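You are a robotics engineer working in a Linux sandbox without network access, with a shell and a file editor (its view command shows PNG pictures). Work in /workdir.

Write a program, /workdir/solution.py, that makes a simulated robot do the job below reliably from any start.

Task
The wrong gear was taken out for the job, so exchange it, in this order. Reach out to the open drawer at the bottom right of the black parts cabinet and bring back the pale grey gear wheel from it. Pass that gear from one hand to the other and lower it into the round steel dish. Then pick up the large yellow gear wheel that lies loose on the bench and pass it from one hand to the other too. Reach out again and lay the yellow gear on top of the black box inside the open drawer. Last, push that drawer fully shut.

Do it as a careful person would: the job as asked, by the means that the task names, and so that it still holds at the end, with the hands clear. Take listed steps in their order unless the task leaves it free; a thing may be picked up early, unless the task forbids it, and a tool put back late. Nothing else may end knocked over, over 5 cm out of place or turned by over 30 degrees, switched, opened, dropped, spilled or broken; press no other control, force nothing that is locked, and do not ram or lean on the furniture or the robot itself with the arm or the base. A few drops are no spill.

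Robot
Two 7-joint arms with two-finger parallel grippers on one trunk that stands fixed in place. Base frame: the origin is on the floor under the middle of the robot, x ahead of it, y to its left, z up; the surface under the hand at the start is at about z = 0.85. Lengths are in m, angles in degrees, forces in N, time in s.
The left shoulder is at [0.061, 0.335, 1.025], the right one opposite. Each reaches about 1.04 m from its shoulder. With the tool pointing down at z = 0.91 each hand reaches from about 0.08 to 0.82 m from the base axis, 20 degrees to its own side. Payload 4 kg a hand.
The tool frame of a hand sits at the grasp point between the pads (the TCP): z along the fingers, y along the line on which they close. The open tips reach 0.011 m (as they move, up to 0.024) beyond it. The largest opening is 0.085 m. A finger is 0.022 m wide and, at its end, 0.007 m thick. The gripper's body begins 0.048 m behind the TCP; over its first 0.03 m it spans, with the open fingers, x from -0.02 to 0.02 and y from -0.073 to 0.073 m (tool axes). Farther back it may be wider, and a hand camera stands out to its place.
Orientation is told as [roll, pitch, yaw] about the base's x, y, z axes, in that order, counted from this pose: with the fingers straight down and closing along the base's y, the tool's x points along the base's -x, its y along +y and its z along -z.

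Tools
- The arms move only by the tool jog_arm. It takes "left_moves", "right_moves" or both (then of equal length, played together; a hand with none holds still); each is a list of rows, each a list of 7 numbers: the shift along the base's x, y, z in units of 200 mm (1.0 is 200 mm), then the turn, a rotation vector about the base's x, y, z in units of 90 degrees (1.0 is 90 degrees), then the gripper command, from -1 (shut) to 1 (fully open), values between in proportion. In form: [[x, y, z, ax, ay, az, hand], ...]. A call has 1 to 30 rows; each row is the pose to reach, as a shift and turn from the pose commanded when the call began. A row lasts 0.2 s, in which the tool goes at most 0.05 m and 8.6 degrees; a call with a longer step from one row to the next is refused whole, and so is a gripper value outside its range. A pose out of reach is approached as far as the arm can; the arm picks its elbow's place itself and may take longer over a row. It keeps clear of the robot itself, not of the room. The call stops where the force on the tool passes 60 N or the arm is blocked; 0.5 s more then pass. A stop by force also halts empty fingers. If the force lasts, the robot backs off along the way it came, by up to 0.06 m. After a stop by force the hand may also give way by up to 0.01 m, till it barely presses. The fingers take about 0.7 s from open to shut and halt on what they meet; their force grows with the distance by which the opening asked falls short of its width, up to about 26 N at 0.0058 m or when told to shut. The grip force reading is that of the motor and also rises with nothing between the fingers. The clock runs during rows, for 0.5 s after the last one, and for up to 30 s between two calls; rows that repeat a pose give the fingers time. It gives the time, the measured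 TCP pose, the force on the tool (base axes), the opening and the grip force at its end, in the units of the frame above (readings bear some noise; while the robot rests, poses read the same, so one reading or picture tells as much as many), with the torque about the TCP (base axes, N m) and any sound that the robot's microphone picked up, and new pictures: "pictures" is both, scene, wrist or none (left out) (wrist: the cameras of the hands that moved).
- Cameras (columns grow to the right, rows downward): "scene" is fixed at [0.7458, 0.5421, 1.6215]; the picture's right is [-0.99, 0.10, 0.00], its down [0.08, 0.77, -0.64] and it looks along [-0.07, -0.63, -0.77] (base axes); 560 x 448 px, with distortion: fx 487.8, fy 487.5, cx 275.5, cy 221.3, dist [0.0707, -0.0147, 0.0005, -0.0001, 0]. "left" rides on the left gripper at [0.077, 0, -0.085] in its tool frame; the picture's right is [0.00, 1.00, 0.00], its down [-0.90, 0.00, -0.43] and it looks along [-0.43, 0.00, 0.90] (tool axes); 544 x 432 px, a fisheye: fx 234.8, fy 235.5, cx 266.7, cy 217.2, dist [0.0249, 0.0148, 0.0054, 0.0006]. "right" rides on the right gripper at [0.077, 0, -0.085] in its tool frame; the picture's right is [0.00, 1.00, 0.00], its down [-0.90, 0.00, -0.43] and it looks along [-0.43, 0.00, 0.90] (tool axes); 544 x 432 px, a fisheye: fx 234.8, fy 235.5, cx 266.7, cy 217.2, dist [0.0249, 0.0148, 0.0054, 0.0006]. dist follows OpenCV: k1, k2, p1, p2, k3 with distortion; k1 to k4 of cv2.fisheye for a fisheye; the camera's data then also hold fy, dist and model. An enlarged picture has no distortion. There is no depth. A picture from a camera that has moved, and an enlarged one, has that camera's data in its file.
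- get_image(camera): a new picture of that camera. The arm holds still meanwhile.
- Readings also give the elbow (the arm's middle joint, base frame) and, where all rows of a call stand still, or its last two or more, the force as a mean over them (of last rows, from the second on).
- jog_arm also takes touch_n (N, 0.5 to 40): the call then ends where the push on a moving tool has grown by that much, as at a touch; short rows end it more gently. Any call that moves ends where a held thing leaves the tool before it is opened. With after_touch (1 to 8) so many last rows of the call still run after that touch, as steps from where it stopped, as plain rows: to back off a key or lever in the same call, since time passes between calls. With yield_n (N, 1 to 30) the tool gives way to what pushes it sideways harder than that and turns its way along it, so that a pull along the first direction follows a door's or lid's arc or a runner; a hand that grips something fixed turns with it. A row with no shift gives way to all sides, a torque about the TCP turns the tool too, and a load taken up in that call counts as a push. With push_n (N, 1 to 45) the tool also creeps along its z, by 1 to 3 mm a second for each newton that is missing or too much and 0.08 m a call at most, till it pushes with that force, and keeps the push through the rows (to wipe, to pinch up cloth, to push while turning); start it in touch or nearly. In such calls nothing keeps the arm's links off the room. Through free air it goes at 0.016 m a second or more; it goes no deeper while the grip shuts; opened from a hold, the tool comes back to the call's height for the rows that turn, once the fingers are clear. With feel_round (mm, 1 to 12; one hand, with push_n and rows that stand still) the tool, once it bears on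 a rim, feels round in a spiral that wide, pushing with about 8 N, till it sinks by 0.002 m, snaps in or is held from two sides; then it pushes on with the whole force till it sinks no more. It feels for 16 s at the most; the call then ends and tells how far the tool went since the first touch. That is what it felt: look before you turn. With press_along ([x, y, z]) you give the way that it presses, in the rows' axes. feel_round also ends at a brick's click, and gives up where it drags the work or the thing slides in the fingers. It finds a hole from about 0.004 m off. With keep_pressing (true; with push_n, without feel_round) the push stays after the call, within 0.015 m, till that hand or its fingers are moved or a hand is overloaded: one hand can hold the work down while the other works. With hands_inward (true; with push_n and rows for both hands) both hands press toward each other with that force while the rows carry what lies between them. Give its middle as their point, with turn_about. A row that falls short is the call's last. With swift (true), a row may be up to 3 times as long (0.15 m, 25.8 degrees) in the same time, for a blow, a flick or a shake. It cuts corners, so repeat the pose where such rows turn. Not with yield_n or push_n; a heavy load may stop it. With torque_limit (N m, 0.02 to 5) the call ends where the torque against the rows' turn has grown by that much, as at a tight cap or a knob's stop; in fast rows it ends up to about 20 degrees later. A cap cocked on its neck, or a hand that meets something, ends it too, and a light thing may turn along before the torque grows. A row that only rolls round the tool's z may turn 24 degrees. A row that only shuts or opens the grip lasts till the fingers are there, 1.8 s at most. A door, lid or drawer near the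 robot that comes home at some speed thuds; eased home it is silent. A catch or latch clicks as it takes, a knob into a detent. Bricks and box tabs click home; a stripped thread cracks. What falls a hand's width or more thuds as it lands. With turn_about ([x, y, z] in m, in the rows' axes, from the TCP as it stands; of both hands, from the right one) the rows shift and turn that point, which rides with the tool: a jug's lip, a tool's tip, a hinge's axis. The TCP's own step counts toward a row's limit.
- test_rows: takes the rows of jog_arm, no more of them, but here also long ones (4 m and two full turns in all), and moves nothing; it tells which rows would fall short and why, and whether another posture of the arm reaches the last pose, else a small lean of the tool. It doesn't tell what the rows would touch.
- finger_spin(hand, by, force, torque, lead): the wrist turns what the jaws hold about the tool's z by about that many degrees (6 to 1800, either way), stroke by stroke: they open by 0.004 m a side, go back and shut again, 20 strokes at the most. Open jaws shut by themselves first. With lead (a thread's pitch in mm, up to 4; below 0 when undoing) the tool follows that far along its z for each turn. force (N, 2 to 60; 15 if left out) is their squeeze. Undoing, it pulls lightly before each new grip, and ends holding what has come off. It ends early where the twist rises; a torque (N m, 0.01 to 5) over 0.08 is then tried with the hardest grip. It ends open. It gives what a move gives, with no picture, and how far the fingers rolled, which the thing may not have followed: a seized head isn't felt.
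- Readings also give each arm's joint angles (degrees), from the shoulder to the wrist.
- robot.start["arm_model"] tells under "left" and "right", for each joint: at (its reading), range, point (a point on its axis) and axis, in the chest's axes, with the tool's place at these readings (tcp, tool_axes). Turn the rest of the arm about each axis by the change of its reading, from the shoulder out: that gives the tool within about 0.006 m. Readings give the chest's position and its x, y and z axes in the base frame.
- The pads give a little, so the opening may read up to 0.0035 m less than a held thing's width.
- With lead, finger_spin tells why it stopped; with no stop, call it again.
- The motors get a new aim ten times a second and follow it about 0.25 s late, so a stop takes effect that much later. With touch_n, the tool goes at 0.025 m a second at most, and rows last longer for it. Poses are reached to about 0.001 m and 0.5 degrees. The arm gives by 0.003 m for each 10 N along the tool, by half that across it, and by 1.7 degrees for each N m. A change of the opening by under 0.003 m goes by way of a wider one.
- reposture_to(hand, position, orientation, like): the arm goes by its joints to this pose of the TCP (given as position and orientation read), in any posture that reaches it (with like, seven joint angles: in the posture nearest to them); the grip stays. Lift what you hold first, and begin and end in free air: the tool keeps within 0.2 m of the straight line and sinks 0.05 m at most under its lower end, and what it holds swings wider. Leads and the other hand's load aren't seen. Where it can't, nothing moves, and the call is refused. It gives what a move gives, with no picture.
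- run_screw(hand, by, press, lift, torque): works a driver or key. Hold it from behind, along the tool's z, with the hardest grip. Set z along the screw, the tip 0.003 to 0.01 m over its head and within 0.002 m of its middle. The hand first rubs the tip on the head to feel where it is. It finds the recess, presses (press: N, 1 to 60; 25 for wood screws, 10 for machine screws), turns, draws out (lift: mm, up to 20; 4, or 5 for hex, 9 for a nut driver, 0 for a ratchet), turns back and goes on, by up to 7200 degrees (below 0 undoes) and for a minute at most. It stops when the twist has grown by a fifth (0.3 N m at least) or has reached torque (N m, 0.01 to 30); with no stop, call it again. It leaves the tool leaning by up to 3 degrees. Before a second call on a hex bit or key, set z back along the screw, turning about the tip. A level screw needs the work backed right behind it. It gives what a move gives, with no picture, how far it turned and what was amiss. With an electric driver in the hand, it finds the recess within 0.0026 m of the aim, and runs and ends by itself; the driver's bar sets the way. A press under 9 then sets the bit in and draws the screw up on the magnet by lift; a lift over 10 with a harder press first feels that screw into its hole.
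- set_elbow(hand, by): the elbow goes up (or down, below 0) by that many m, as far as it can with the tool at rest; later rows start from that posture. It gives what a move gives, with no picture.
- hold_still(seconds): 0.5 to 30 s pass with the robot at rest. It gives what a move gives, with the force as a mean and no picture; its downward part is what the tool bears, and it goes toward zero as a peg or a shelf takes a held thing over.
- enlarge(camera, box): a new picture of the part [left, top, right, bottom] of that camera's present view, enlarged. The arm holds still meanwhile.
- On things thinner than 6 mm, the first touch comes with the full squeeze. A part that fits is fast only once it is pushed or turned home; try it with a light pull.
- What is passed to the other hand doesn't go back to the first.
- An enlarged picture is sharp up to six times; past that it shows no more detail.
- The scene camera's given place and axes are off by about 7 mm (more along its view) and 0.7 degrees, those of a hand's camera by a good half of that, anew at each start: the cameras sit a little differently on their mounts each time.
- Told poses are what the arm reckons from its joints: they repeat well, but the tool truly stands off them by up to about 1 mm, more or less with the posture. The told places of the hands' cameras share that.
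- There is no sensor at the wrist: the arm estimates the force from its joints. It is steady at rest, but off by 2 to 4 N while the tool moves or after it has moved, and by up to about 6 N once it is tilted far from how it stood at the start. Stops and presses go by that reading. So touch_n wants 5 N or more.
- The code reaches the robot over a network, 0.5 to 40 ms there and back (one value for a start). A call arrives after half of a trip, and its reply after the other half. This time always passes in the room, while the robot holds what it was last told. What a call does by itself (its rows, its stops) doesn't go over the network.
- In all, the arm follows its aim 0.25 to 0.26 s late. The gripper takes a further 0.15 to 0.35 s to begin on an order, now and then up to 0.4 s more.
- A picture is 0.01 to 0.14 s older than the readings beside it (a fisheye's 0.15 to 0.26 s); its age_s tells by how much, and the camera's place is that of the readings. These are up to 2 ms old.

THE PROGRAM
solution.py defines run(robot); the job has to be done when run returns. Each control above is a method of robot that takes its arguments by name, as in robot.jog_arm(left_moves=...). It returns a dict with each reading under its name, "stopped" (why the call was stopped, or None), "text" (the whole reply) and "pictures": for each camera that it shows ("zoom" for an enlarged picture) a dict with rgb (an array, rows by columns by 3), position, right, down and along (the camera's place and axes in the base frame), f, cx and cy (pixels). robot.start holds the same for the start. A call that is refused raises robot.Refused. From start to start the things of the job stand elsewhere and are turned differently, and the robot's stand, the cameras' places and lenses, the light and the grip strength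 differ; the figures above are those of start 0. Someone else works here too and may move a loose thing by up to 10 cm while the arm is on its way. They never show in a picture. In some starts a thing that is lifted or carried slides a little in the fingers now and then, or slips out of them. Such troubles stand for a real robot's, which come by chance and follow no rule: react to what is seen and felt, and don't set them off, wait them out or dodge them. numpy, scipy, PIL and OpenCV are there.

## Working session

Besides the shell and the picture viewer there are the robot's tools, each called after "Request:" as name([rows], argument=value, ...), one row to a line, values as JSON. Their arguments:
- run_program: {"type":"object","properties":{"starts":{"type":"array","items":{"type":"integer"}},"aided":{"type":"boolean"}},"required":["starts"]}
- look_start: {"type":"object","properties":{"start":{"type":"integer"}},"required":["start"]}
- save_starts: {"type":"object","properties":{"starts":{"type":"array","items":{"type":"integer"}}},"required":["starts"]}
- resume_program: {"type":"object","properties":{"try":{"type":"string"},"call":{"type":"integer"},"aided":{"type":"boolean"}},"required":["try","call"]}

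Start 0 reads:
clock: 0.0
left_position: [0.4233, 0.1796, 1.1334]
left_orientation: [0.0, 0.0, 0.0]
left_contact_force: [0.0, 0.0, 0.0]
left_ft_torque: [0.0, 0.0, 0.0]
left_grip_width: 0.0851
left_grip_force: 0.0
left_joint angles: [6.0, 12.0, -21.1, 77.8, 4.3, 91.0, 153.4]
left_elbow: [0.1451, 0.3269, 1.4369]
right_position: [0.4429, -0.1232, 1.1222]
right_orientation: [0.0, 0.1, 0.0]
right_contact_force: [0.0, 0.0, 0.0]
right_ft_torque: [0.0, 0.0, 0.0]
right_grip_width: 0.0851
right_grip_force: 0.1
right_joint angles: [9.4, 19.0, -28.3, 71.8, 8.8, 91.3, 143.8]
right_elbow: [0.1929, -0.3139, 1.4241]
chest position: [-0.0, -0.0001, 1.0247]
chest axes: [[1.0, -0.0002, 0.0], [0.0002, 1.0, 0.0], [0.0, 0.0, 1.0]]
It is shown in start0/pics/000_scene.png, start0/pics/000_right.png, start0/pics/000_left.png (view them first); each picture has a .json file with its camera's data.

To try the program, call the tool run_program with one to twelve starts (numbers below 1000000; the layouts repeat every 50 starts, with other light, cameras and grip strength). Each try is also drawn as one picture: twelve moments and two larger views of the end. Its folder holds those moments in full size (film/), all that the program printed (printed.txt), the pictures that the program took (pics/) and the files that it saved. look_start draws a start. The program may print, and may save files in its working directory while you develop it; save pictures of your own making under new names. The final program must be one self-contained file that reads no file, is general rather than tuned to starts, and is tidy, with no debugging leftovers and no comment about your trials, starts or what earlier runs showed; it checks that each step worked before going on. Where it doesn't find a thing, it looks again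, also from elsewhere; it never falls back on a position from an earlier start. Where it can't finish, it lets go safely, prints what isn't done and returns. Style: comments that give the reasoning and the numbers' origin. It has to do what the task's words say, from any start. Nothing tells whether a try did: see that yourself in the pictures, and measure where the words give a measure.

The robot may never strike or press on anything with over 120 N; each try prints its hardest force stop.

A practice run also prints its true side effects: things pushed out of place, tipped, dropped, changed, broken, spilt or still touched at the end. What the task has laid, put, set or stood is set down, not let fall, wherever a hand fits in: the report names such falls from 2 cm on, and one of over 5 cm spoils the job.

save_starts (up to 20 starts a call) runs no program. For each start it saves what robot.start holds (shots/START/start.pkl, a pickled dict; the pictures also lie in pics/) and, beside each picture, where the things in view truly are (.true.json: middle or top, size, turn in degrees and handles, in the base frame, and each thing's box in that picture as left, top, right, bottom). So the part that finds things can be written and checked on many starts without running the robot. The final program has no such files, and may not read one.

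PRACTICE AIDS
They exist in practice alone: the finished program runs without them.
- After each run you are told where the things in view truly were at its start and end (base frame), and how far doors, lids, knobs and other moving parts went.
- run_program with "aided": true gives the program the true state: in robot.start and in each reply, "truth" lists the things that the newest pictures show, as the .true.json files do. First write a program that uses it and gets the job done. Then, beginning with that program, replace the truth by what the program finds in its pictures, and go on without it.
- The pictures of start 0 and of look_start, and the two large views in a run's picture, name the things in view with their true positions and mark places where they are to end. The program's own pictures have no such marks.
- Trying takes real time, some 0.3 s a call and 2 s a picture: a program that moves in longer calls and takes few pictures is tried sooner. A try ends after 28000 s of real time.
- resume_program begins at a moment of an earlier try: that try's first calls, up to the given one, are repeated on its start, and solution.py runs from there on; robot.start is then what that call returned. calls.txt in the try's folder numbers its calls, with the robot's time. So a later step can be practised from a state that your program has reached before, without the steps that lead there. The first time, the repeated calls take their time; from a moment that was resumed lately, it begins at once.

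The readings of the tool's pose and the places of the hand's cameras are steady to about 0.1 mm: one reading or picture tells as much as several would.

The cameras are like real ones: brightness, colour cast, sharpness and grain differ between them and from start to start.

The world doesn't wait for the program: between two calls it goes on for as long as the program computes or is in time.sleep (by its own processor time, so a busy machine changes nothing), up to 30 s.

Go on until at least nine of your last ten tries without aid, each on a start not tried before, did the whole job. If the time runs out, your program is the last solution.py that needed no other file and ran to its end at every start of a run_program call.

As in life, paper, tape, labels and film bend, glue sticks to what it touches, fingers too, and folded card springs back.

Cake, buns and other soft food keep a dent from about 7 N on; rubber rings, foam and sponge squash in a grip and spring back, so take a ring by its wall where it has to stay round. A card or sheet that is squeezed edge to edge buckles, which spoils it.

```bash
cd /workdir; ls -laR . | head -50; cat start0/pics/*.json; nproc; python3 -c "import cv2, numpy, scipy; print(cv2.__version__, numpy.__version__, scipy.__version__)"; python3 --version
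```

```text
.:
total 16
drwxr-xr-x  4 agent agent 4096 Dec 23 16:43 .
drwxr-xr-x 22 root  root  4096 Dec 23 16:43 ..
drwxr-xr-x  2 agent agent 4096 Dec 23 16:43 pics
drwxr-xr-x  3 agent agent 4096 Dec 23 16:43 start0

./pics:
total 8
drwxr-xr-x 2 agent agent 4096 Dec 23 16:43 .
drwxr-xr-x 4 agent agent 4096 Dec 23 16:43 ..

./start0:
total 12
drwxr-xr-x 3 agent agent 4096 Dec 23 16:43 .
drwxr-xr-x 4 agent agent 4096 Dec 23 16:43 ..
drwxr-xr-x 2 agent agent 4096 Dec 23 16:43 pics

./start0/pics:
total 884
drwxr-xr-x 2 agent agent   4096 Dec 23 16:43 .
drwxr-xr-x 3 agent agent   4096 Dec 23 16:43 ..
-rw-r--r-- 1 agent agent    270 Jan  1  1970 000_left.json
-rw-r--r-- 1 agent agent 269760 Jan  1  1970 000_left.png
-rw-r--r-- 1 agent agent    271 Jan  1  1970 000_right.json
-rw-r--r-- 1 agent agent 255885 Jan  1  1970 000_right.png
-rw-r--r-- 1 agent agent    277 Jan  1  1970 000_scene.json
-rw-r--r-- 1 agent agent 356212 Jan  1  1970 000_scene.png
{"position": [0.346, 0.1791, 1.2193], "right": [0.0013, 1.0, -0.0028], "down": [0.9019, 0.0001, 0.4321], "along": [0.4321, -0.0031, -0.9019], "f": 234.8, "cx": 266.7, "cy": 217.2, "fy": 235.5, "dist": [0.0249, 0.0148, 0.0054, 0.0006], "model": "fisheye", "age_s": 0.225}{"position": [0.3661, -0.1225, 1.2063], "right": [0.0017, 1.0, -0.0021], "down": [0.9023, -0.0007, 0.431], "along": [0.431, -0.0026, -0.9023], "f": 234.8, "cx": 266.7, "cy": 217.2, "fy": 235.5, "dist": [0.0249, 0.0148, 0.0054, 0.0006], "model": "fisheye", "age_s": 0.179}{"position": [0.7458, 0.5421, 1.6215], "right": [-0.9946, 0.1042, 0.0], "down": [0.0802, 0.7655, -0.6384], "along": [-0.0665, -0.6349, -0.7697], "f": 487.8, "cx": 275.5, "cy": 221.3, "fy": 487.5, "dist": [0.0707, -0.0147, 0.0005, -0.0001, 0], "model": "radial", "age_s": 0.091}2
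4.12.0 2.3.5 1.16.1
Python 3.13.15
```

View /workdir/start0/pics/000_scene.png

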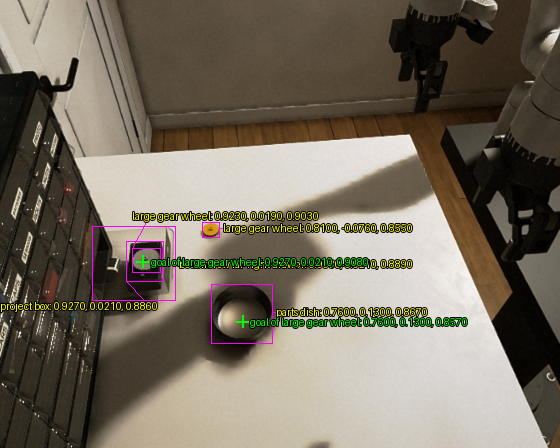

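View /workdir/start0/pics/000_right.png

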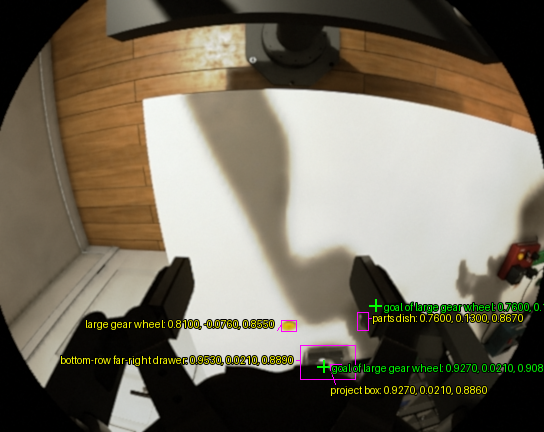

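View /workdir/start0/pics/000_left.png

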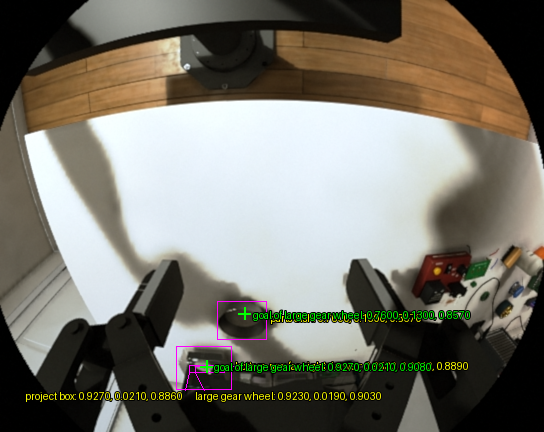

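Request:
save_starts(starts=[0,1,2,3,4,5,6,7,8,9,10,11,12,13,14,15,16,17,18,19])

```text
shots/0: start.pkl, pics/000_scene.true.json, pics/000_right.true.json, pics/000_left.true.json
shots/1: start.pkl, pics/000_scene.true.json, pics/000_right.true.json, pics/000_left.true.json
shots/2: start.pkl, pics/000_scene.true.json, pics/000_right.true.json, pics/000_left.true.json
shots/3: start.pkl, pics/000_scene.true.json, pics/000_right.true.json, pics/000_left.true.json
shots/4: start.pkl, pics/000_scene.true.json, pics/000_right.true.json, pics/000_left.true.json
shots/5: start.pkl, pics/000_scene.true.json, pics/000_right.true.json, pics/000_left.true.json
shots/6: start.pkl, pics/000_scene.true.json, pics/000_right.true.json, pics/000_left.true.json
shots/7: start.pkl, pics/000_scene.true.json, pics/000_right.true.json, pics/000_left.true.json
shots/8: start.pkl, pics/000_scene.true.json, pics/000_right.true.json, pics/000_left.true.json
shots/9: start.pkl, pics/000_scene.true.json, pics/000_right.true.json, pics/000_left.true.json
shots/10: start.pkl, pics/000_scene.true.json, pics/000_right.true.json, pics/000_left.true.json
shots/11: start.pkl, pics/000_scene.true.json, pics/000_right.true.json, pics/000_left.true.json
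shots/12: start.pkl, pics/000_scene.true.json, pics/000_right.true.json, pics/000_left.true.json
shots/13: start.pkl, pics/000_scene.true.json, pics/000_right.true.json, pics/000_left.true.json
shots/14: start.pkl, pics/000_scene.true.json, pics/000_right.true.json, pics/000_left.true.json
shots/15: start.pkl, pics/000_scene.true.json, pics/000_right.true.json, pics/000_left.true.json
shots/16: start.pkl, pics/000_scene.true.json, pics/000_right.true.json, pics/000_left.true.json
shots/17: start.pkl, pics/000_scene.true.json, pics/000_right.true.json, pics/000_left.true.json
shots/18: start.pkl, pics/000_scene.true.json, pics/000_right.true.json, pics/000_left.true.json
shots/19: start.pkl, pics/000_scene.true.json, pics/000_right.true.json, pics/000_left.true.json
```

Request:
look_start(start=1)

```text
clock: 0.0
left_position: [0.3859, 0.2496, 1.1549]
left_orientation: [-0.1, 0.0, -0.1]
left_contact_force: [0.0, 0.0, 0.0]
left_ft_torque: [0.0, 0.0, 0.0]
left_grip_width: 0.0853
left_grip_force: 0.1
left_joint angles: [-25.5, 5.4, -43.6, 82.4, 3.7, 93.6, 162.3]
left_elbow: [0.0888, 0.352, 1.444]
right_position: [0.3536, -0.1278, 1.1778]
right_orientation: [0.0, 0.0, 0.0]
right_contact_force: [0.0, 0.0, 0.0]
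right_ft_torque: [0.0, 0.0, 0.0]
right_grip_width: 0.0853
right_grip_force: 0.0
right_joint angles: [30.6, 6.3, -4.4, 75.6, 0.5, 98.1, 145.1]
right_elbow: [0.102, -0.3111, 1.443]
chest position: [-0.0001, -0.0001, 1.0248]
chest axes: [[1.0, -0.0002, 0.0], [0.0002, 1.0, 0.0], [0.0, 0.0, 1.0]]
pictures: runs/002_start1/pics/000_scene.png, runs/002_start1/pics/000_right.png, runs/002_start1/pics/000_left.png
```

```bash
cd /workdir; ls shots/0 shots/0/pics; python3 -m json.tool shots/0/pics/000_scene.true.json; python3 -c "
import pickle
s=pickle.load(open('shots/0/start.pkl','rb'))
for k,v in s.items():
    if k=='pictures':
        for c,p in v.items(): print(c,{a:(b if a!='rgb' else b.shape) for a,b in p.items()})
    else: print(k,repr(v))
"
```

```text
shots/0:
pics
start.pkl

shots/0/pics:
000_left.json
000_left.png
000_left.true.json
000_right.json
000_right.png
000_right.true.json
000_scene.json
000_scene.png
000_scene.true.json
{
    "time_s": 0.0,
    "things": [
        {
            "name": "large gear wheel",
            "centre": [
                0.923,
                0.019,
                0.903
            ],
            "size": [
                0.048,
                0.048,
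                0.011
            ],
            "yaw": -90.0,
            "tilt": 0,
            "foot_top_z": [
                0.898,
                0.909
            ],
            "box": [
                132,
                248,
                160,
                272
            ]
        },
        {
            "name": "parts dish",
            "centre": [
                0.76,
                0.13,
                0.867
            ],
            "size": [
                0.104,
                0.101,
                0.035
            ],
            "yaw": -121.0,
            "tilt": 0,
            "foot_top_z": [
                0.85,
                0.885
            ],
            "box": [
                211,
                284,
                272,
                343
            ]
        },
        {
            "name": "large gear wheel",
            "centre": [
                0.81,
                -0.076,
                0.855
            ],
            "size": [
                0.034,
                0.034,
                0.01
            ],
            "yaw": -84.0,
            "tilt": 0,
            "foot_top_z": [
                0.85,
                0.86
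            ],
            "box": [
                202,
                222,
                219,
                237
            ]
        },
        {
            "name": "project box",
            "centre": [
                0.927,
                0.021,
                0.886
            ],
            "size": [
                0.092,
                0.056,
                0.024
            ],
            "yaw": -90.0,
            "tilt": 0,
            "foot_top_z": [
                0.874,
                0.898
            ],
            "box": [
                126,
                241,
                163,
                281
            ]
        },
        {
            "name": "bottom-row far-right drawer",
            "centre": [
                0.953,
                0.021,
                0.889
            ],
            "handles": [
                [
                    0.876,
                    0.021,
                    0.916
                ]
            ],
            "moves": "slides",
            "axis": [
                -1.0,
                0.0,
                0.0
            ],
            "now": 0.115,
            "shut_open": [
                0.0,
                0.118
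            ],
            "box": [
                92,
                226,
                175,
                300
            ]
        }
    ]
}
stopped None
text 'clock: 0.0\nleft_position: [0.4233, 0.1796, 1.1334]\nleft_orientation: [0.0, 0.0, 0.0]\nleft_contact_force: [0.0, 0.0, 0.0]\nleft_ft_torque: [0.0, 0.0, 0.0]\nleft_grip_width: 0.0851\nleft_grip_force: 0.0\nleft_joint angles: [6.0, 12.0, -21.1, 77.8, 4.3, 91.0, 153.4]\nleft_elbow: [0.1451, 0.3269, 1.4369]\nright_position: [0.4429, -0.1232, 1.1222]\nright_orientation: [0.0, 0.1, 0.0]\nright_contact_force: [0.0, 0.0, 0.0]\nright_ft_torque: [0.0, 0.0, 0.0]\nright_grip_width: 0.0851\nright_grip_force: 0.1\nright_joint angles: [9.4, 19.0, -28.3, 71.8, 8.8, 91.3, 143.8]\nright_elbow: [0.1929, -0.3139, 1.4241]\nchest position: [-0.0, -0.0001, 1.0247]\nchest axes: [[1.0, -0.0002, 0.0], [0.0002, 1.0, 0.0], [0.0, 0.0, 1.0]]'
clock 0.0
left_position [0.4233, 0.1796, 1.1334]
left_orientation [0.0, 0.0, 0.0]
left_contact_force [0.0, 0.0, 0.0]
left_ft_torque [0.0, 0.0, 0.0]
left_grip_width 0.0851
left_grip_force 0.0
left_joint angles [6.0, 12.0, -21.1, 77.8, 4.3, 91.0, 153.4]
left_elbow [0.1451, 0.3269, 1.4369]
right_position [0.4429, -0.1232, 1.1222]
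right_orientation [0.0, 0.1, 0.0]
right_contact_force [0.0, 0.0, 0.0]
right_ft_torque [0.0, 0.0, 0.0]
right_grip_width 0.0851
right_grip_force 0.1
right_joint angles [9.4, 19.0, -28.3, 71.8, 8.8, 91.3, 143.8]
right_elbow [0.1929, -0.3139, 1.4241]
chest position [-0.0, -0.0001, 1.0247]
chest axes [[1.0, -0.0002, 0.0], [0.0002, 1.0, 0.0], [0.0, 0.0, 1.0]]
scene {'position': array([0.7458, 0.5421, 1.6215]), 'right': array([-0.9946,  0.1042,  0.    ]), 'down': array([ 0.0802,  0.7655, -0.6384]), 'along': array([-0.0665, -0.6349, -0.7697]), 'f': 487.8, 'cx': 275.5, 'cy': 221.3, 'fy': 487.5, 'dist': array([ 0.0707, -0.0147,  0.0005, -0.0001,  0.    ]), 'model': 'radial', 'age_s': 0.091, 'rgb': (448, 560, 3)}
right {'position': array([ 0.3661, -0.1225,  1.2063]), 'right': array([ 0.0017,  1.    , -0.0021]), 'down': array([ 9.023e-01, -7.000e-04,  4.310e-01]), 'along': array([ 0.431 , -0.0026, -0.9023]), 'f': 234.8, 'cx': 266.7, 'cy': 217.2, 'fy': 235.5, 'dist': array([0.0249, 0.0148, 0.0054, 0.0006]), 'model': 'fisheye', 'age_s': 0.179, 'rgb': (432, 544, 3)}
left {'position': array([0.346 , 0.1791, 1.2193]), 'right': array([ 0.0013,  1.    , -0.0028]), 'down': array([9.019e-01, 1.000e-04, 4.321e-01]), 'along': array([ 0.4321, -0.0031, -0.9019]), 'f': 234.8, 'cx': 266.7, 'cy': 217.2, 'fy': 235.5, 'dist': array([0.0249, 0.0148, 0.0054, 0.0006]), 'model': 'fisheye', 'age_s': 0.225, 'rgb': (432, 544, 3)}
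arm_model {'left': {'at': [6.04, 11.98, -21.09, 77.78, 4.28, 91.01, 153.37], 'range': [[-175.0, 175.0], [-126.0, 126.0], [-175.0, 175.0], [2.0, 145.0], [-175.0, 175.0], [-117.0, 117.0], [-175.0, 175.0]], 'point': [[0.06, 0.33, -0.1284], [0.0606, 0.3353, 0.0], [0.1047, 0.3371, 0.2058], [0.1453, 0.3268, 0.4121], [0.3287, 0.2277, 0.4162], [0.4233, 0.1801, 0.4181], [0.4232, 0.1799, 0.2507]], 'axis': [[0.0, 0.0, -1.0], [0.1052, 0.9944, 0.0], [0.2065, -0.0218, 0.9782], [0.4482, 0.8908, -0.0747], [0.8937, -0.4482, 0.0177], [0.4483, 0.8939, -0.0001], [0.0, -0.0001, -1.0]], 'slides': [False, False, False, False, False, False, False], 'tcp': [0.4232, 0.1799, 0.1086], 'tool_axes': [[-1.0, 0.0001, 0.0], [0.0001, 1.0, -0.0001], [0.0, -0.0001, -1.0]]}, 'right': {'at': [9.4, 19.01, -28.3, 71.79, 8.82, 91.34, 143.81], 'range': [[-175.0, 175.0], [-126.0, 126.0], [-175.0, 175.0], [2.0, 145.0], [-175.0, 175.0], [-117.0, 117.0], [-175.0, 175.0]], 'point': [[0.06, -0.33, -0.1284], [0.0609, -0.3353, 0.0], [0.1295, -0.3304, 0.1989], [0.1934, -0.3141, 0.3988], [0.3579, -0.1861, 0.4046], [0.4433, -0.1234, 0.407], [0.443, -0.1232, 0.2395]], 'axis': [[0.0, 0.0, 1.0], [-0.1633, 0.9866, 0.0], [-0.3214, -0.0532, -0.9454], [-0.586, 0.7954, 0.1545], [-0.807, -0.5901, -0.023], [-0.5903, 0.8072, 0.0012], [0.001, -0.0007, 1.0]], 'slides': [False, False, False, False, False, False, False], 'tcp': [0.4429, -0.123, 0.0975], 'tool_axes': [[-1.0, 0.0003, 0.001], [0.0003, 1.0, 0.0007], [-0.001, 0.0007, -1.0]]}}
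```

Request:
save_starts(starts=[20,21,22,23,24,25,26,27,28,29])

```text
shots/20: start.pkl, pics/000_scene.true.json, pics/000_right.true.json, pics/000_left.true.json
shots/21: start.pkl, pics/000_scene.true.json, pics/000_right.true.json, pics/000_left.true.json
shots/22: start.pkl, pics/000_scene.true.json, pics/000_right.true.json, pics/000_left.true.json
shots/23: start.pkl, pics/000_scene.true.json, pics/000_right.true.json, pics/000_left.true.json
shots/24: start.pkl, pics/000_scene.true.json, pics/000_right.true.json, pics/000_left.true.json
shots/25: start.pkl, pics/000_scene.true.json, pics/000_right.true.json, pics/000_left.true.json
shots/26: start.pkl, pics/000_scene.true.json, pics/000_right.true.json, pics/000_left.true.json
shots/27: start.pkl, pics/000_scene.true.json, pics/000_right.true.json, pics/000_left.true.json
shots/28: start.pkl, pics/000_scene.true.json, pics/000_right.true.json, pics/000_left.true.json
shots/29: start.pkl, pics/000_scene.true.json, pics/000_right.true.json, pics/000_left.true.json
```

```bash
cd /workdir; cat > tab.py <<'E'
import json,pickle,glob,sys
for s in sorted(int(p.split('/')[1]) for p in glob.glob('shots/*')):
    t=json.load(open(f'shots/{s}/pics/000_scene.true.json'))['things']
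    st=pickle.load(open(f'shots/{s}/start.pkl','rb'))
    print(s, 'cam',st['pictures']['scene']['position'], st['left_position'], st['right_position'])
    for x in t:
        print('    ',x['name'][:16],x['centre'],x.get('size'),x.get('yaw'),x.get('foot_top_z'),x.get('handles'),x.get('axis'),x.get('now'),x.get('shut_open'))
E
python3 tab.py
python3 -c "
from PIL import Image
for k in range(3):
    W=Image.new('RGB',(560*3,448*3))
    for i in range(9):
        W.paste(Image.open(f'shots/{k*9+i}/pics/000_scene.png'),((i%3)*560,(i//3)*448))
    W.save(f'm{k}.png')
"
```

```text
0 cam [0.7458 0.5421 1.6215] [0.4233, 0.1796, 1.1334] [0.4429, -0.1232, 1.1222]
     large gear wheel [0.923, 0.019, 0.903] [0.048, 0.048, 0.011] -90.0 [0.898, 0.909] None None None None
     parts dish [0.76, 0.13, 0.867] [0.104, 0.101, 0.035] -121.0 [0.85, 0.885] None None None None
     large gear wheel [0.81, -0.076, 0.855] [0.034, 0.034, 0.01] -84.0 [0.85, 0.86] None None None None
     project box [0.927, 0.021, 0.886] [0.092, 0.056, 0.024] -90.0 [0.874, 0.898] None None None None
     bottom-row far-r [0.953, 0.021, 0.889] None None None [[0.876, 0.021, 0.916]] [-1.0, 0.0, 0.0] 0.115 [0.0, 0.118]
1 cam [0.6161 0.8618 1.5181] [0.3859, 0.2496, 1.1549] [0.3536, -0.1278, 1.1778]
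     large gear wheel [0.773, -0.031, 0.903] [0.048, 0.048, 0.011] -90.0 [0.898, 0.909] None None None None
     parts dish [0.266, 0.305, 0.867] [0.104, 0.101, 0.035] -15.0 [0.85, 0.885] None None None None
     large gear wheel [0.502, -0.075, 0.855] [0.034, 0.034, 0.01] 123.0 [0.85, 0.86] None None None None
     project box [0.777, -0.029, 0.886] [0.092, 0.056, 0.024] -90.0 [0.874, 0.898] None None None None
     bottom-row far-r [0.803, -0.029, 0.889] None None None [[0.726, -0.029, 0.916]] [-1.0, 0.0, 0.0] 0.115 [0.0, 0.118]
     sweep button [0.487, 0.508, 0.883] None None None [[0.487, 0.508, 0.886]] [0.0, 0.0, -1.0] -0.0 [0.0, 0.003]
     battery pack [0.541, 0.512, 0.896] [0.044, 0.048, 0.03] -90.0 [0.881, 0.911] None None None None
     servo tester swi [0.487, 0.544, 0.882] None None None [[0.486, 0.544, 0.886]] [0.0, 1.0, 0.0] -12.0 [-12.0, 12.0]
     servo horn [0.549, 0.578, 0.921] None None None None [0.0, 0.0, -1.0] -0.0 [-92.0, 92.0]
     servo tester [0.515, 0.55, 0.884] [0.136, 0.11, 0.069] -90.0 [0.85, 0.919] None None None None
     servo angle dial [0.491, 0.588, 0.889] None None None [[0.491, 0.588, 0.891]] [0.0, 0.0, -1.0] -0.0 [-90.0, 90.0]
2 cam [0.7395 0.6444 1.4369] [0.4084, 0.2112, 1.1642] [0.4114, -0.2046, 1.1207]
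     large gear wheel [0.773, 0.019, 0.903] [0.048, 0.048, 0.011] -90.0 [0.898, 0.909] None None None None
     parts dish [0.462, 0.039, 0.867] [0.104, 0.101, 0.035] -15.0 [0.85, 0.885] None None None None
     large gear wheel [0.576, -0.098, 0.855] [0.034, 0.034, 0.01] 8.0 [0.85, 0.86] None None None None
     project box [0.777, 0.021, 0.886] [0.092, 0.056, 0.024] -90.0 [0.874, 0.898] None None None None
     bottom-row far-r [0.803, 0.021, 0.889] None None None [[0.726, 0.021, 0.916]] [-1.0, 0.0, 0.0] 0.115 [0.0, 0.118]
3 cam [0.7518 0.6121 1.4769] [0.351, 0.1351, 1.1559] [0.4145, -0.1989, 1.129]
     large gear wheel [0.773, -0.031, 0.903] [0.048, 0.048, 0.011] -90.0 [0.898, 0.909] None None None None
     parts dish [0.389, 0.032, 0.867] [0.104, 0.101, 0.035] 155.0 [0.85, 0.885] None None None None
     large gear wheel [0.57, -0.094, 0.855] [0.034, 0.034, 0.01] 159.0 [0.85, 0.86] None None None None
     project box [0.777, -0.029, 0.886] [0.092, 0.056, 0.024] -90.0 [0.874, 0.898] None None None None
     bottom-row far-r [0.803, -0.029, 0.889] None None None [[0.726, -0.029, 0.916]] [-1.0, 0.0, 0.0] 0.115 [0.0, 0.118]
4 cam [0.7142 0.6277 1.7101] [0.3609, 0.1061, 1.185] [0.3902, -0.2431, 1.1925]
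     large gear wheel [0.823, -0.181, 0.903] [0.048, 0.048, 0.011] -90.0 [0.898, 0.909] None None None None
     parts dish [0.402, 0.278, 0.867] [0.104, 0.101, 0.035] 62.0 [0.85, 0.885] None None None None
     large gear wheel [0.665, -0.365, 0.855] [0.034, 0.034, 0.01] -85.0 [0.85, 0.86] None None None None
     project box [0.827, -0.179, 0.886] [0.092, 0.056, 0.024] -90.0 [0.874, 0.898] None None None None
     bottom-row far-r [0.853, -0.179, 0.889] None None None [[0.776, -0.179, 0.916]] [-1.0, 0.0, 0.0] 0.115 [0.0, 0.118]
     sweep button [0.537, 0.358, 0.883] None None None [[0.537, 0.358, 0.886]] [0.0, 0.0, -1.0] -0.0 [0.0, 0.003]
     battery pack [0.591, 0.362, 0.896] [0.044, 0.048, 0.03] -90.0 [0.881, 0.911] None None None None
5 cam [0.7871 0.739  1.4552] [0.3329, 0.1749, 1.2001] [0.3688, -0.0739, 1.1846]
     large gear wheel [0.773, 0.069, 0.903] [0.048, 0.048, 0.011] -90.0 [0.898, 0.909] None None None None
     parts dish [0.464, 0.268, 0.867] [0.104, 0.101, 0.035] 85.0 [0.85, 0.885] None None None None
     large gear wheel [0.487, -0.19, 0.855] [0.034, 0.034, 0.01] 136.0 [0.85, 0.86] None None None None
     project box [0.777, 0.071, 0.886] [0.092, 0.056, 0.024] -90.0 [0.874, 0.898] None None None None
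     bottom-row far-r [0.803, 0.071, 0.889] None None None [[0.726, 0.071, 0.916]] [-1.0, 0.0, 0.0] 0.115 [0.0, 0.118]
6 cam [ 0.7496 -0.8111  1.4523] [0.3662, 0.0859, 1.1839] [0.3574, -0.2892, 1.1572]
     large gear wheel [0.773, -0.231, 0.903] [0.048, 0.048, 0.011] -90.0 [0.898, 0.909] None None None None
     parts dish [0.49, 0.17, 0.867] [0.104, 0.101, 0.035] -68.0 [0.85, 0.885] None None None None
     large gear wheel [0.506, -0.349, 0.855] [0.034, 0.034, 0.01] -14.0 [0.85, 0.86] None None None None
     project box [0.777, -0.229, 0.886] [0.092, 0.056, 0.024] -90.0 [0.874, 0.898] None None None None
     bottom-row far-r [0.803, -0.229, 0.889] None None None [[0.726, -0.229, 0.916]] [-1.0, 0.0, 0.0] 0.115 [0.0, 0.118]
     sweep button [0.487, 0.308, 0.883] None None None [[0.487, 0.308, 0.886]] [0.0, 0.0, -1.0] -0.0 [0.0, 0.003]
     battery pack [0.541, 0.312, 0.896] [0.044, 0.048, 0.03] -90.0 [0.881, 0.911] None None None None
     servo tester swi [0.487, 0.344, 0.882] None None None [[0.486, 0.344, 0.886]] [0.0, 1.0, 0.0] -12.0 [-12.0, 12.0]
     servo horn [0.549, 0.378, 0.921] None None None None [0.0, 0.0, -1.0] -0.0 [-92.0, 92.0]
     servo tester [0.515, 0.35, 0.884] [0.136, 0.11, 0.069] -90.0 [0.85, 0.919] None None None None
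     servo angle dial [0.491, 0.388, 0.889] None None None [[0.491, 0.388, 0.891]] [0.0, 0.0, -1.0] -0.0 [-90.0, 90.0]
7 cam [0.6989 0.7248 1.4822] [0.3264, 0.1869, 1.1867] [0.4303, -0.1622, 1.1246]
     large gear wheel [0.823, 0.019, 0.903] [0.048, 0.048, 0.011] -90.0 [0.898, 0.909] None None None None
     parts dish [0.516, 0.253, 0.867] [0.104, 0.101, 0.035] 154.0 [0.85, 0.885] None None None None
     large gear wheel [0.624, -0.296, 0.855] [0.034, 0.034, 0.01] 174.0 [0.85, 0.86] None None None None
     project box [0.827, 0.021, 0.886] [0.092, 0.056, 0.024] -90.0 [0.874, 0.898] None None None None
     bottom-row far-r [0.853, 0.021, 0.889] None None None [[0.776, 0.021, 0.916]] [-1.0, 0.0, 0.0] 0.115 [0.0, 0.118]
8 cam [ 0.7622 -0.7012  1.5216] [0.4007, 0.2257, 1.1013] [0.4358, -0.1469, 1.1262]
     large gear wheel [0.923, 0.019, 0.903] [0.048, 0.048, 0.011] -90.0 [0.898, 0.909] None None None None
     parts dish [0.411, 0.12, 0.867] [0.104, 0.101, 0.035] 46.0 [0.85, 0.885] None None None None
     large gear wheel [0.649, -0.167, 0.855] [0.034, 0.034, 0.01] -50.0 [0.85, 0.86] None None None None
     project box [0.927, 0.021, 0.886] [0.092, 0.056, 0.024] -90.0 [0.874, 0.898] None None None None
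     bottom-row far-r [0.953, 0.021, 0.889] None None None [[0.876, 0.021, 0.916]] [-1.0, 0.0, 0.0] 0.115 [0.0, 0.118]
9 cam [ 0.7743 -0.6568  1.6079] [0.4319, 0.1571, 1.1398] [0.3789, -0.2614, 1.1224]
     large gear wheel [0.773, -0.081, 0.903] [0.048, 0.048, 0.011] -90.0 [0.898, 0.909] None None None None
     parts dish [0.462, 0.021, 0.867] [0.104, 0.101, 0.035] 78.0 [0.85, 0.885] None None None None
     large gear wheel [0.557, -0.374, 0.855] [0.034, 0.034, 0.01] -86.0 [0.85, 0.86] None None None None
     project box [0.777, -0.079, 0.886] [0.092, 0.056, 0.024] -90.0 [0.874, 0.898] None None None None
     bottom-row far-r [0.803, -0.079, 0.889] None None None [[0.726, -0.079, 0.916]] [-1.0, 0.0, 0.0] 0.115 [0.0, 0.118]
     sweep button [0.487, 0.458, 0.883] None None None [[0.487, 0.458, 0.886]] [0.0, 0.0, -1.0] -0.0 [0.0, 0.003]
     battery pack [0.541, 0.462, 0.896] [0.044, 0.048, 0.03] -90.0 [0.881, 0.911] None None None None
     servo tester swi [0.487, 0.494, 0.882] None None None [[0.486, 0.494, 0.886]] [0.0, 1.0, 0.0] -12.0 [-12.0, 12.0]
     servo horn [0.549, 0.528, 0.921] None None None None [0.0, 0.0, -1.0] -0.0 [-92.0, 92.0]
     servo tester [0.515, 0.5, 0.884] [0.136, 0.11, 0.069] -90.0 [0.85, 0.919] None None None None
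10 cam [ 0.6929 -0.7505  1.8832] [0.3434, 0.154, 1.1721] [0.416, -0.1965, 1.1591]
     large gear wheel [0.823, -0.081, 0.903] [0.048, 0.048, 0.011] -90.0 [0.898, 0.909] None None None None
     parts dish [0.523, 0.249, 0.867] [0.104, 0.101, 0.035] 157.0 [0.85, 0.885] None None None None
     large gear wheel [0.703, -0.146, 0.855] [0.034, 0.034, 0.01] 86.0 [0.85, 0.86] None None None None
     project box [0.827, -0.079, 0.886] [0.092, 0.056, 0.024] -90.0 [0.874, 0.898] None None None None
     bottom-row far-r [0.853, -0.079, 0.889] None None None [[0.776, -0.079, 0.916]] [-1.0, 0.0, 0.0] 0.115 [0.0, 0.118]
11 cam [ 0.6727 -0.5589  1.6993] [0.4266, 0.1718, 1.1452] [0.3965, -0.2327, 1.1596]
     large gear wheel [0.773, -0.031, 0.903] [0.048, 0.048, 0.011] -90.0 [0.898, 0.909] None None None None
     parts dish [0.524, 0.056, 0.867] [0.104, 0.101, 0.035] 148.0 [0.85, 0.885] None None None None
     large gear wheel [0.497, -0.341, 0.855] [0.034, 0.034, 0.01] 163.0 [0.85, 0.86] None None None None
     project box [0.777, -0.029, 0.886] [0.092, 0.056, 0.024] -90.0 [0.874, 0.898] None None None None
     bottom-row far-r [0.803, -0.029, 0.889] None None None [[0.726, -0.029, 0.916]] [-1.0, 0.0, 0.0] 0.115 [0.0, 0.118]
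     sweep button [0.487, 0.508, 0.883] None None None [[0.487, 0.508, 0.886]] [0.0, 0.0, -1.0] -0.0 [0.0, 0.003]
     battery pack [0.541, 0.512, 0.896] [0.044, 0.048, 0.03] -90.0 [0.881, 0.911] None None None None
12 cam [0.8713 0.5132 1.6659] [0.3905, 0.2429, 1.138] [0.367, -0.0827, 1.1378]
     large gear wheel [0.923, 0.119, 0.903] [0.048, 0.048, 0.011] -90.0 [0.898, 0.909] None None None None
     parts dish [0.606, 0.142, 0.867] [0.104, 0.101, 0.035] 153.0 [0.85, 0.885] None None None None
     large gear wheel [0.62, -0.174, 0.855] [0.034, 0.034, 0.01] 41.0 [0.85, 0.86] None None None None
     project box [0.927, 0.121, 0.886] [0.092, 0.056, 0.024] -90.0 [0.874, 0.898] None None None None
     bottom-row far-r [0.953, 0.121, 0.889] None None None [[0.876, 0.121, 0.916]] [-1.0, 0.0, 0.0] 0.115 [0.0, 0.118]
13 cam [ 0.6363 -0.6224  1.8334] [0.445, 0.1151, 1.1016] [0.3764, -0.2657, 1.2021]
     large gear wheel [0.823, -0.181, 0.903] [0.048, 0.048, 0.011] -90.0 [0.898, 0.909] None None None None
     parts dish [0.352, 0.247, 0.867] [0.104, 0.101, 0.035] 1.0 [0.85, 0.885] None None None None
     large gear wheel [0.561, -0.405, 0.855] [0.034, 0.034, 0.01] -7.0 [0.85, 0.86] None None None None
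     project box [0.827, -0.179, 0.886] [0.092, 0.056, 0.024] -90.0 [0.874, 0.898] None None None None
     bottom-row far-r [0.853, -0.179, 0.889] None None None [[0.776, -0.179, 0.916]] [-1.0, 0.0, 0.0] 0.115 [0.0, 0.118]
     sweep button [0.537, 0.358, 0.883] None None None [[0.537, 0.358, 0.886]] [0.0, 0.0, -1.0] -0.0 [0.0, 0.003]
     battery pack [0.591, 0.362, 0.896] [0.044, 0.048, 0.03] -90.0 [0.881, 0.911] None None None None
     servo tester swi [0.537, 0.394, 0.882] None None None [[0.536, 0.394, 0.886]] [0.0, 1.0, 0.0] -12.0 [-12.0, 12.0]
     servo tester [0.565, 0.4, 0.884] [0.136, 0.11, 0.069] -90.0 [0.85, 0.919] None None None None
     servo horn [0.599, 0.428, 0.921] None None None None [0.0, 0.0, -1.0] -0.0 [-92.0, 92.0]
     servo angle dial [0.541, 0.438, 0.889] None None None [[0.541, 0.438, 0.891]] [0.0, 0.0, -1.0] -0.0 [-90.0, 90.0]
14 cam [0.6724 0.906  1.8787] [0.3501, 0.1382, 1.1742] [0.3557, -0.1237, 1.1978]
     large gear wheel [0.773, -0.081, 0.903] [0.048, 0.048, 0.011] -90.0 [0.898, 0.909] None None None None
     parts dish [0.546, 0.3, 0.867] [0.104, 0.101, 0.035] 168.0 [0.85, 0.885] None None None None
     large gear wheel [0.498, -0.233, 0.855] [0.034, 0.034, 0.01] 156.0 [0.85, 0.86] None None None None
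     project box [0.777, -0.079, 0.886] [0.092, 0.056, 0.024] -90.0 [0.874, 0.898] None None None None
     bottom-row far-r [0.803, -0.079, 0.889] None None None [[0.726, -0.079, 0.916]] [-1.0, 0.0, 0.0] 0.115 [0.0, 0.118]
15 cam [0.6664 0.9032 1.5062] [0.3253, 0.1889, 1.1976] [0.4514, -0.0872, 1.1225]
     large gear wheel [0.823, 0.019, 0.903] [0.048, 0.048, 0.011] -90.0 [0.898, 0.909] None None None None
     parts dish [0.433, 0.424, 0.867] [0.104, 0.101, 0.035] -132.0 [0.85, 0.885] None None None None
     large gear wheel [0.685, -0.098, 0.855] [0.034, 0.034, 0.01] -114.0 [0.85, 0.86] None None None None
     project box [0.827, 0.021, 0.886] [0.092, 0.056, 0.024] -90.0 [0.874, 0.898] None None None None
     bottom-row far-r [0.853, 0.021, 0.889] None None None [[0.776, 0.021, 0.916]] [-1.0, 0.0, 0.0] 0.115 [0.0, 0.118]
16 cam [0.754  0.5089 1.5798] [0.3667, 0.0855, 1.1765] [0.4074, -0.2138, 1.1254]
     large gear wheel [0.773, -0.081, 0.903] [0.048, 0.048, 0.011] -90.0 [0.898, 0.909] None None None None
     parts dish [0.351, -0.002, 0.867] [0.104, 0.101, 0.035] 98.0 [0.85, 0.885] None None None None
     large gear wheel [0.546, -0.213, 0.855] [0.034, 0.034, 0.01] 38.0 [0.85, 0.86] None None None None
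     project box [0.777, -0.079, 0.886] [0.092, 0.056, 0.024] -90.0 [0.874, 0.898] None None None None
     bottom-row far-r [0.803, -0.079, 0.889] None None None [[0.726, -0.079, 0.916]] [-1.0, 0.0, 0.0] 0.115 [0.0, 0.118]
17 cam [ 0.7125 -0.6554  1.5744] [0.4354, 0.1489, 1.0998] [0.3462, -0.148, 1.2015]
     large gear wheel [0.923, -0.081, 0.903] [0.048, 0.048, 0.011] -90.0 [0.898, 0.909] None None None None
     parts dish [0.689, 0.1, 0.867] [0.104, 0.101, 0.035] -163.0 [0.85, 0.885] None None None None
     large gear wheel [0.781, -0.214, 0.855] [0.034, 0.034, 0.01] -58.0 [0.85, 0.86] None None None None
     project box [0.927, -0.079, 0.886] [0.092, 0.056, 0.024] -90.0 [0.874, 0.898] None None None None
     bottom-row far-r [0.953, -0.079, 0.889] None None None [[0.876, -0.079, 0.916]] [-1.0, 0.0, 0.0] 0.115 [0.0, 0.118]
     sweep button [0.637, 0.458, 0.883] None None None [[0.637, 0.458, 0.886]] [0.0, 0.0, -1.0] -0.0 [0.0, 0.003]
18 cam [0.7838 0.6323 1.4709] [0.3363, 0.1681, 1.1824] [0.3568, -0.1184, 1.187]
     large gear wheel [0.773, 0.019, 0.903] [0.048, 0.048, 0.011] -90.0 [0.898, 0.909] None None None None
     parts dish [0.44, 0.109, 0.867] [0.104, 0.101, 0.035] -24.0 [0.85, 0.885] None None None None
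     large gear wheel [0.562, -0.135, 0.855] [0.034, 0.034, 0.01] 90.0 [0.85, 0.86] None None None None
     project box [0.777, 0.021, 0.886] [0.092, 0.056, 0.024] -90.0 [0.874, 0.898] None None None None
     bottom-row far-r [0.803, 0.021, 0.889] None None None [[0.726, 0.021, 0.916]] [-1.0, 0.0, 0.0] 0.115 [0.0, 0.118]
19 cam [0.7095 0.4164 1.6328] [0.4462, 0.1107, 1.1213] [0.4099, -0.2088, 1.1709]
     large gear wheel [0.773, -0.031, 0.903] [0.048, 0.048, 0.011] -90.0 [0.898, 0.909] None None None None
     parts dish [0.488, 0.027, 0.867] [0.104, 0.101, 0.035] 28.0 [0.85, 0.885] None None None None
     large gear wheel [0.576, -0.232, 0.855] [0.034, 0.034, 0.01] 49.0 [0.85, 0.86] None None None None
     project box [0.777, -0.029, 0.886] [0.092, 0.056, 0.024] -90.0 [0.874, 0.898] None None None None
     bottom-row far-r [0.803, -0.029, 0.889] None None None [[0.726, -0.029, 0.916]] [-1.0, 0.0, 0.0] 0.115 [0.0, 0.118]
20 cam [0.6521 0.5835 1.6846] [0.4291, 0.1649, 1.12] [0.3405, -0.1596, 1.1683]
     large gear wheel [0.823, -0.031, 0.903] [0.048, 0.048, 0.011] -90.0 [0.898, 0.909] None None None None
     parts dish [0.705, 0.311, 0.867] [0.104, 0.101, 0.035] 120.0 [0.85, 0.885] None None None None
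     large gear wheel [0.628, -0.251, 0.855] [0.034, 0.034, 0.01] 139.0 [0.85, 0.86] None None None None
     project box [0.827, -0.029, 0.886] [0.092, 0.056, 0.024] -90.0 [0.874, 0.898] None None None None
     bottom-row far-r [0.853, -0.029, 0.889] None None None [[0.776, -0.029, 0.916]] [-1.0, 0.0, 0.0] 0.115 [0.0, 0.118]
     sweep button [0.537, 0.508, 0.883] None None None [[0.537, 0.508, 0.886]] [0.0, 0.0, -1.0] -0.0 [0.0, 0.003]
     battery pack [0.591, 0.512, 0.896] [0.044, 0.048, 0.03] -90.0 [0.881, 0.911] None None None None
21 cam [0.783  0.5611 1.624 ] [0.3371, 0.1664, 1.1905] [0.3598, -0.11, 1.1517]
     large gear wheel [0.773, -0.031, 0.903] [0.048, 0.048, 0.011] -90.0 [0.898, 0.909] None None None None
     parts dish [0.354, 0.156, 0.867] [0.104, 0.101, 0.035] -96.0 [0.85, 0.885] None None None None
     large gear wheel [0.489, -0.145, 0.855] [0.034, 0.034, 0.01] -91.0 [0.85, 0.86] None None None None
     project box [0.777, -0.029, 0.886] [0.092, 0.056, 0.024] -90.0 [0.874, 0.898] None None None None
     bottom-row far-r [0.803, -0.029, 0.889] None None None [[0.726, -0.029, 0.916]] [-1.0, 0.0, 0.0] 0.115 [0.0, 0.118]
22 cam [ 0.6077 -0.5909  1.5193] [0.431, 0.1594, 1.1052] [0.4372, -0.1422, 1.1004]
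     large gear wheel [0.773, -0.031, 0.903] [0.048, 0.048, 0.011] -90.0 [0.898, 0.909] None None None None
     parts dish [0.641, 0.227, 0.867] [0.104, 0.101, 0.035] -68.0 [0.85, 0.885] None None None None
     large gear wheel [0.577, -0.19, 0.855] [0.034, 0.034, 0.01] -84.0 [0.85, 0.86] None None None None
     project box [0.777, -0.029, 0.886] [0.092, 0.056, 0.024] -90.0 [0.874, 0.898] None None None None
     bottom-row far-r [0.803, -0.029, 0.889] None None None [[0.726, -0.029, 0.916]] [-1.0, 0.0, 0.0] 0.115 [0.0, 0.118]
     sweep button [0.487, 0.508, 0.883] None None None [[0.487, 0.508, 0.886]] [0.0, 0.0, -1.0] -0.0 [0.0, 0.003]
     battery pack [0.541, 0.512, 0.896] [0.044, 0.048, 0.03] -90.0 [0.881, 0.911] None None None None
     servo tester swi [0.487, 0.544, 0.882] None None None [[0.486, 0.544, 0.886]] [0.0, 1.0, 0.0] -12.0 [-12.0, 12.0]
23 cam [ 0.2485 -0.6629  1.5509] [0.4026, 0.2219, 1.1549] [0.3625, -0.0998, 1.1497]
     large gear wheel [0.773, -0.031, 0.903] [0.048, 0.048, 0.011] -90.0 [0.898, 0.909] None None None None
     parts dish [0.325, 0.253, 0.867] [0.104, 0.101, 0.035] 101.0 [0.85, 0.885] None None None None
     large gear wheel [0.669, -0.215, 0.855] [0.034, 0.034, 0.01] -178.0 [0.85, 0.86] None None None None
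     project box [0.777, -0.029, 0.886] [0.092, 0.056, 0.024] -90.0 [0.874, 0.898] None None None None
     bottom-row far-r [0.803, -0.029, 0.889] None None None [[0.726, -0.029, 0.916]] [-1.0, 0.0, 0.0] 0.115 [0.0, 0.118]
     sweep button [0.487, 0.508, 0.883] None None None [[0.487, 0.508, 0.886]] [0.0, 0.0, -1.0] -0.0 [0.0, 0.003]
     battery pack [0.541, 0.512, 0.896] [0.044, 0.048, 0.03] -90.0 [0.881, 0.911] None None None None
     servo tester swi [0.487, 0.544, 0.882] None None None [[0.486, 0.544, 0.886]] [0.0, 1.0, 0.0] -12.0 [-12.0, 12.0]
     servo horn [0.549, 0.578, 0.921] None None None None [0.0, 0.0, -1.0] -0.0 [-92.0, 92.0]
24 cam [0.6604 0.5751 1.7481] [0.3476, 0.1451, 1.1651] [0.3374, -0.1663, 1.1885]
     large gear wheel [0.873, -0.031, 0.903] [0.048, 0.048, 0.011] -90.0 [0.898, 0.909] None None None None
     parts dish [0.693, 0.316, 0.867] [0.104, 0.101, 0.035] -36.0 [0.85, 0.885] None None None None
     large gear wheel [0.591, -0.305, 0.855] [0.034, 0.034, 0.01] 131.0 [0.85, 0.86] None None None None
     project box [0.877, -0.029, 0.886] [0.092, 0.056, 0.024] -90.0 [0.874, 0.898] None None None None
     bottom-row far-r [0.903, -0.029, 0.889] None None None [[0.826, -0.029, 0.916]] [-1.0, 0.0, 0.0] 0.115 [0.0, 0.118]
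25 cam [0.786  0.7439 1.4479] [0.3304, 0.1798, 1.2053] [0.3657, -0.0883, 1.1644]
     large gear wheel [0.823, 0.119, 0.903] [0.048, 0.048, 0.011] -90.0 [0.898, 0.909] None None None None
     parts dish [0.548, 0.264, 0.867] [0.104, 0.101, 0.035] -7.0 [0.85, 0.885] None None None None
     large gear wheel [0.574, -0.195, 0.855] [0.034, 0.034, 0.01] 133.0 [0.85, 0.86] None None None None
     project box [0.827, 0.121, 0.886] [0.092, 0.056, 0.024] -90.0 [0.874, 0.898] None None None None
     bottom-row far-r [0.853, 0.121, 0.889] None None None [[0.776, 0.121, 0.916]] [-1.0, 0.0, 0.0] 0.115 [0.0, 0.118]
26 cam [0.7588 0.491  1.6315] [0.4354, 0.1469, 1.1237] [0.4128, -0.2029, 1.1588]
     large gear wheel [0.773, -0.031, 0.903] [0.048, 0.048, 0.011] -90.0 [0.898, 0.909] None None None None
     parts dish [0.442, 0.129, 0.867] [0.104, 0.101, 0.035] 50.0 [0.85, 0.885] None None None None
     large gear wheel [0.556, -0.271, 0.855] [0.034, 0.034, 0.01] -65.0 [0.85, 0.86] None None None None
     project box [0.777, -0.029, 0.886] [0.092, 0.056, 0.024] -90.0 [0.874, 0.898] None None None None
     bottom-row far-r [0.803, -0.029, 0.889] None None None [[0.726, -0.029, 0.916]] [-1.0, 0.0, 0.0] 0.115 [0.0, 0.118]
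     sweep button [0.487, 0.508, 0.883] None None None [[0.487, 0.508, 0.886]] [0.0, 0.0, -1.0] -0.0 [0.0, 0.003]
     battery pack [0.541, 0.512, 0.896] [0.044, 0.048, 0.03] -90.0 [0.881, 0.911] None None None None
27 cam [0.6976 0.7247 1.4841] [0.338, 0.165, 1.1807] [0.4402, -0.132, 1.1118]
     large gear wheel [0.823, 0.119, 0.903] [0.048, 0.048, 0.011] -90.0 [0.898, 0.909] None None None None
     parts dish [0.419, 0.151, 0.867] [0.104, 0.101, 0.035] -169.0 [0.85, 0.885] None None None None
     large gear wheel [0.706, -0.093, 0.855] [0.034, 0.034, 0.01] -107.0 [0.85, 0.86] None None None None
     project box [0.827, 0.121, 0.886] [0.092, 0.056, 0.024] -90.0 [0.874, 0.898] None None None None
     bottom-row far-r [0.853, 0.121, 0.889] None None None [[0.776, 0.121, 0.916]] [-1.0, 0.0, 0.0] 0.115 [0.0, 0.118]
28 cam [ 0.7593 -0.7926  1.7057] [0.4207, 0.1852, 1.109] [0.3611, -0.1054, 1.1512]
     large gear wheel [0.773, 0.019, 0.903] [0.048, 0.048, 0.011] -90.0 [0.898, 0.909] None None None None
     parts dish [0.643, 0.229, 0.867] [0.104, 0.101, 0.035] -23.0 [0.85, 0.885] None None None None
     large gear wheel [0.537, -0.064, 0.855] [0.034, 0.034, 0.01] 149.0 [0.85, 0.86] None None None None
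     project box [0.777, 0.021, 0.886] [0.092, 0.056, 0.024] -90.0 [0.874, 0.898] None None None None
     bottom-row far-r [0.803, 0.021, 0.889] None None None [[0.726, 0.021, 0.916]] [-1.0, 0.0, 0.0] 0.115 [0.0, 0.118]
     sweep button [0.487, 0.558, 0.883] None None None [[0.487, 0.558, 0.886]] [0.0, 0.0, -1.0] -0.0 [0.0, 0.003]
     battery pack [0.541, 0.562, 0.896] [0.044, 0.048, 0.03] -90.0 [0.881, 0.911] None None None None
29 cam [ 0.8211 -0.6771  1.4807] [0.4296, 0.1643, 1.1299] [0.3809, -0.2579, 1.1541]
     large gear wheel [0.823, -0.181, 0.903] [0.048, 0.048, 0.011] -90.0 [0.898, 0.909] None None None None
     parts dish [0.55, 0.222, 0.867] [0.104, 0.101, 0.035] 178.0 [0.85, 0.885] None None None None
     large gear wheel [0.681, -0.242, 0.855] [0.034, 0.034, 0.01] 174.0 [0.85, 0.86] None None None None
     project box [0.827, -0.179, 0.886] [0.092, 0.056, 0.024] -90.0 [0.874, 0.898] None None None None
     bottom-row far-r [0.853, -0.179, 0.889] None None None [[0.776, -0.179, 0.916]] [-1.0, 0.0, 0.0] 0.115 [0.0, 0.118]
     sweep button [0.537, 0.358, 0.883] None None None [[0.537, 0.358, 0.886]] [0.0, 0.0, -1.0] -0.0 [0.0, 0.003]
     battery pack [0.591, 0.362, 0.896] [0.044, 0.048, 0.03] -90.0 [0.881, 0.911] None None None None
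     servo tester swi [0.537, 0.394, 0.882] None None None [[0.536, 0.394, 0.886]] [0.0, 1.0, 0.0] -12.0 [-12.0, 12.0]
     servo horn [0.599, 0.428, 0.921] None None None None [0.0, 0.0, -1.0] -0.0 [-92.0, 92.0]
     servo tester [0.565, 0.4, 0.884] [0.136, 0.11, 0.069] -90.0 [0.85, 0.919] None None None None
     servo angle dial [0.541, 0.438, 0.889] None None None [[0.541, 0.438, 0.891]] [0.0, 0.0, -1.0] -0.0 [-90.0, 90.0]
```

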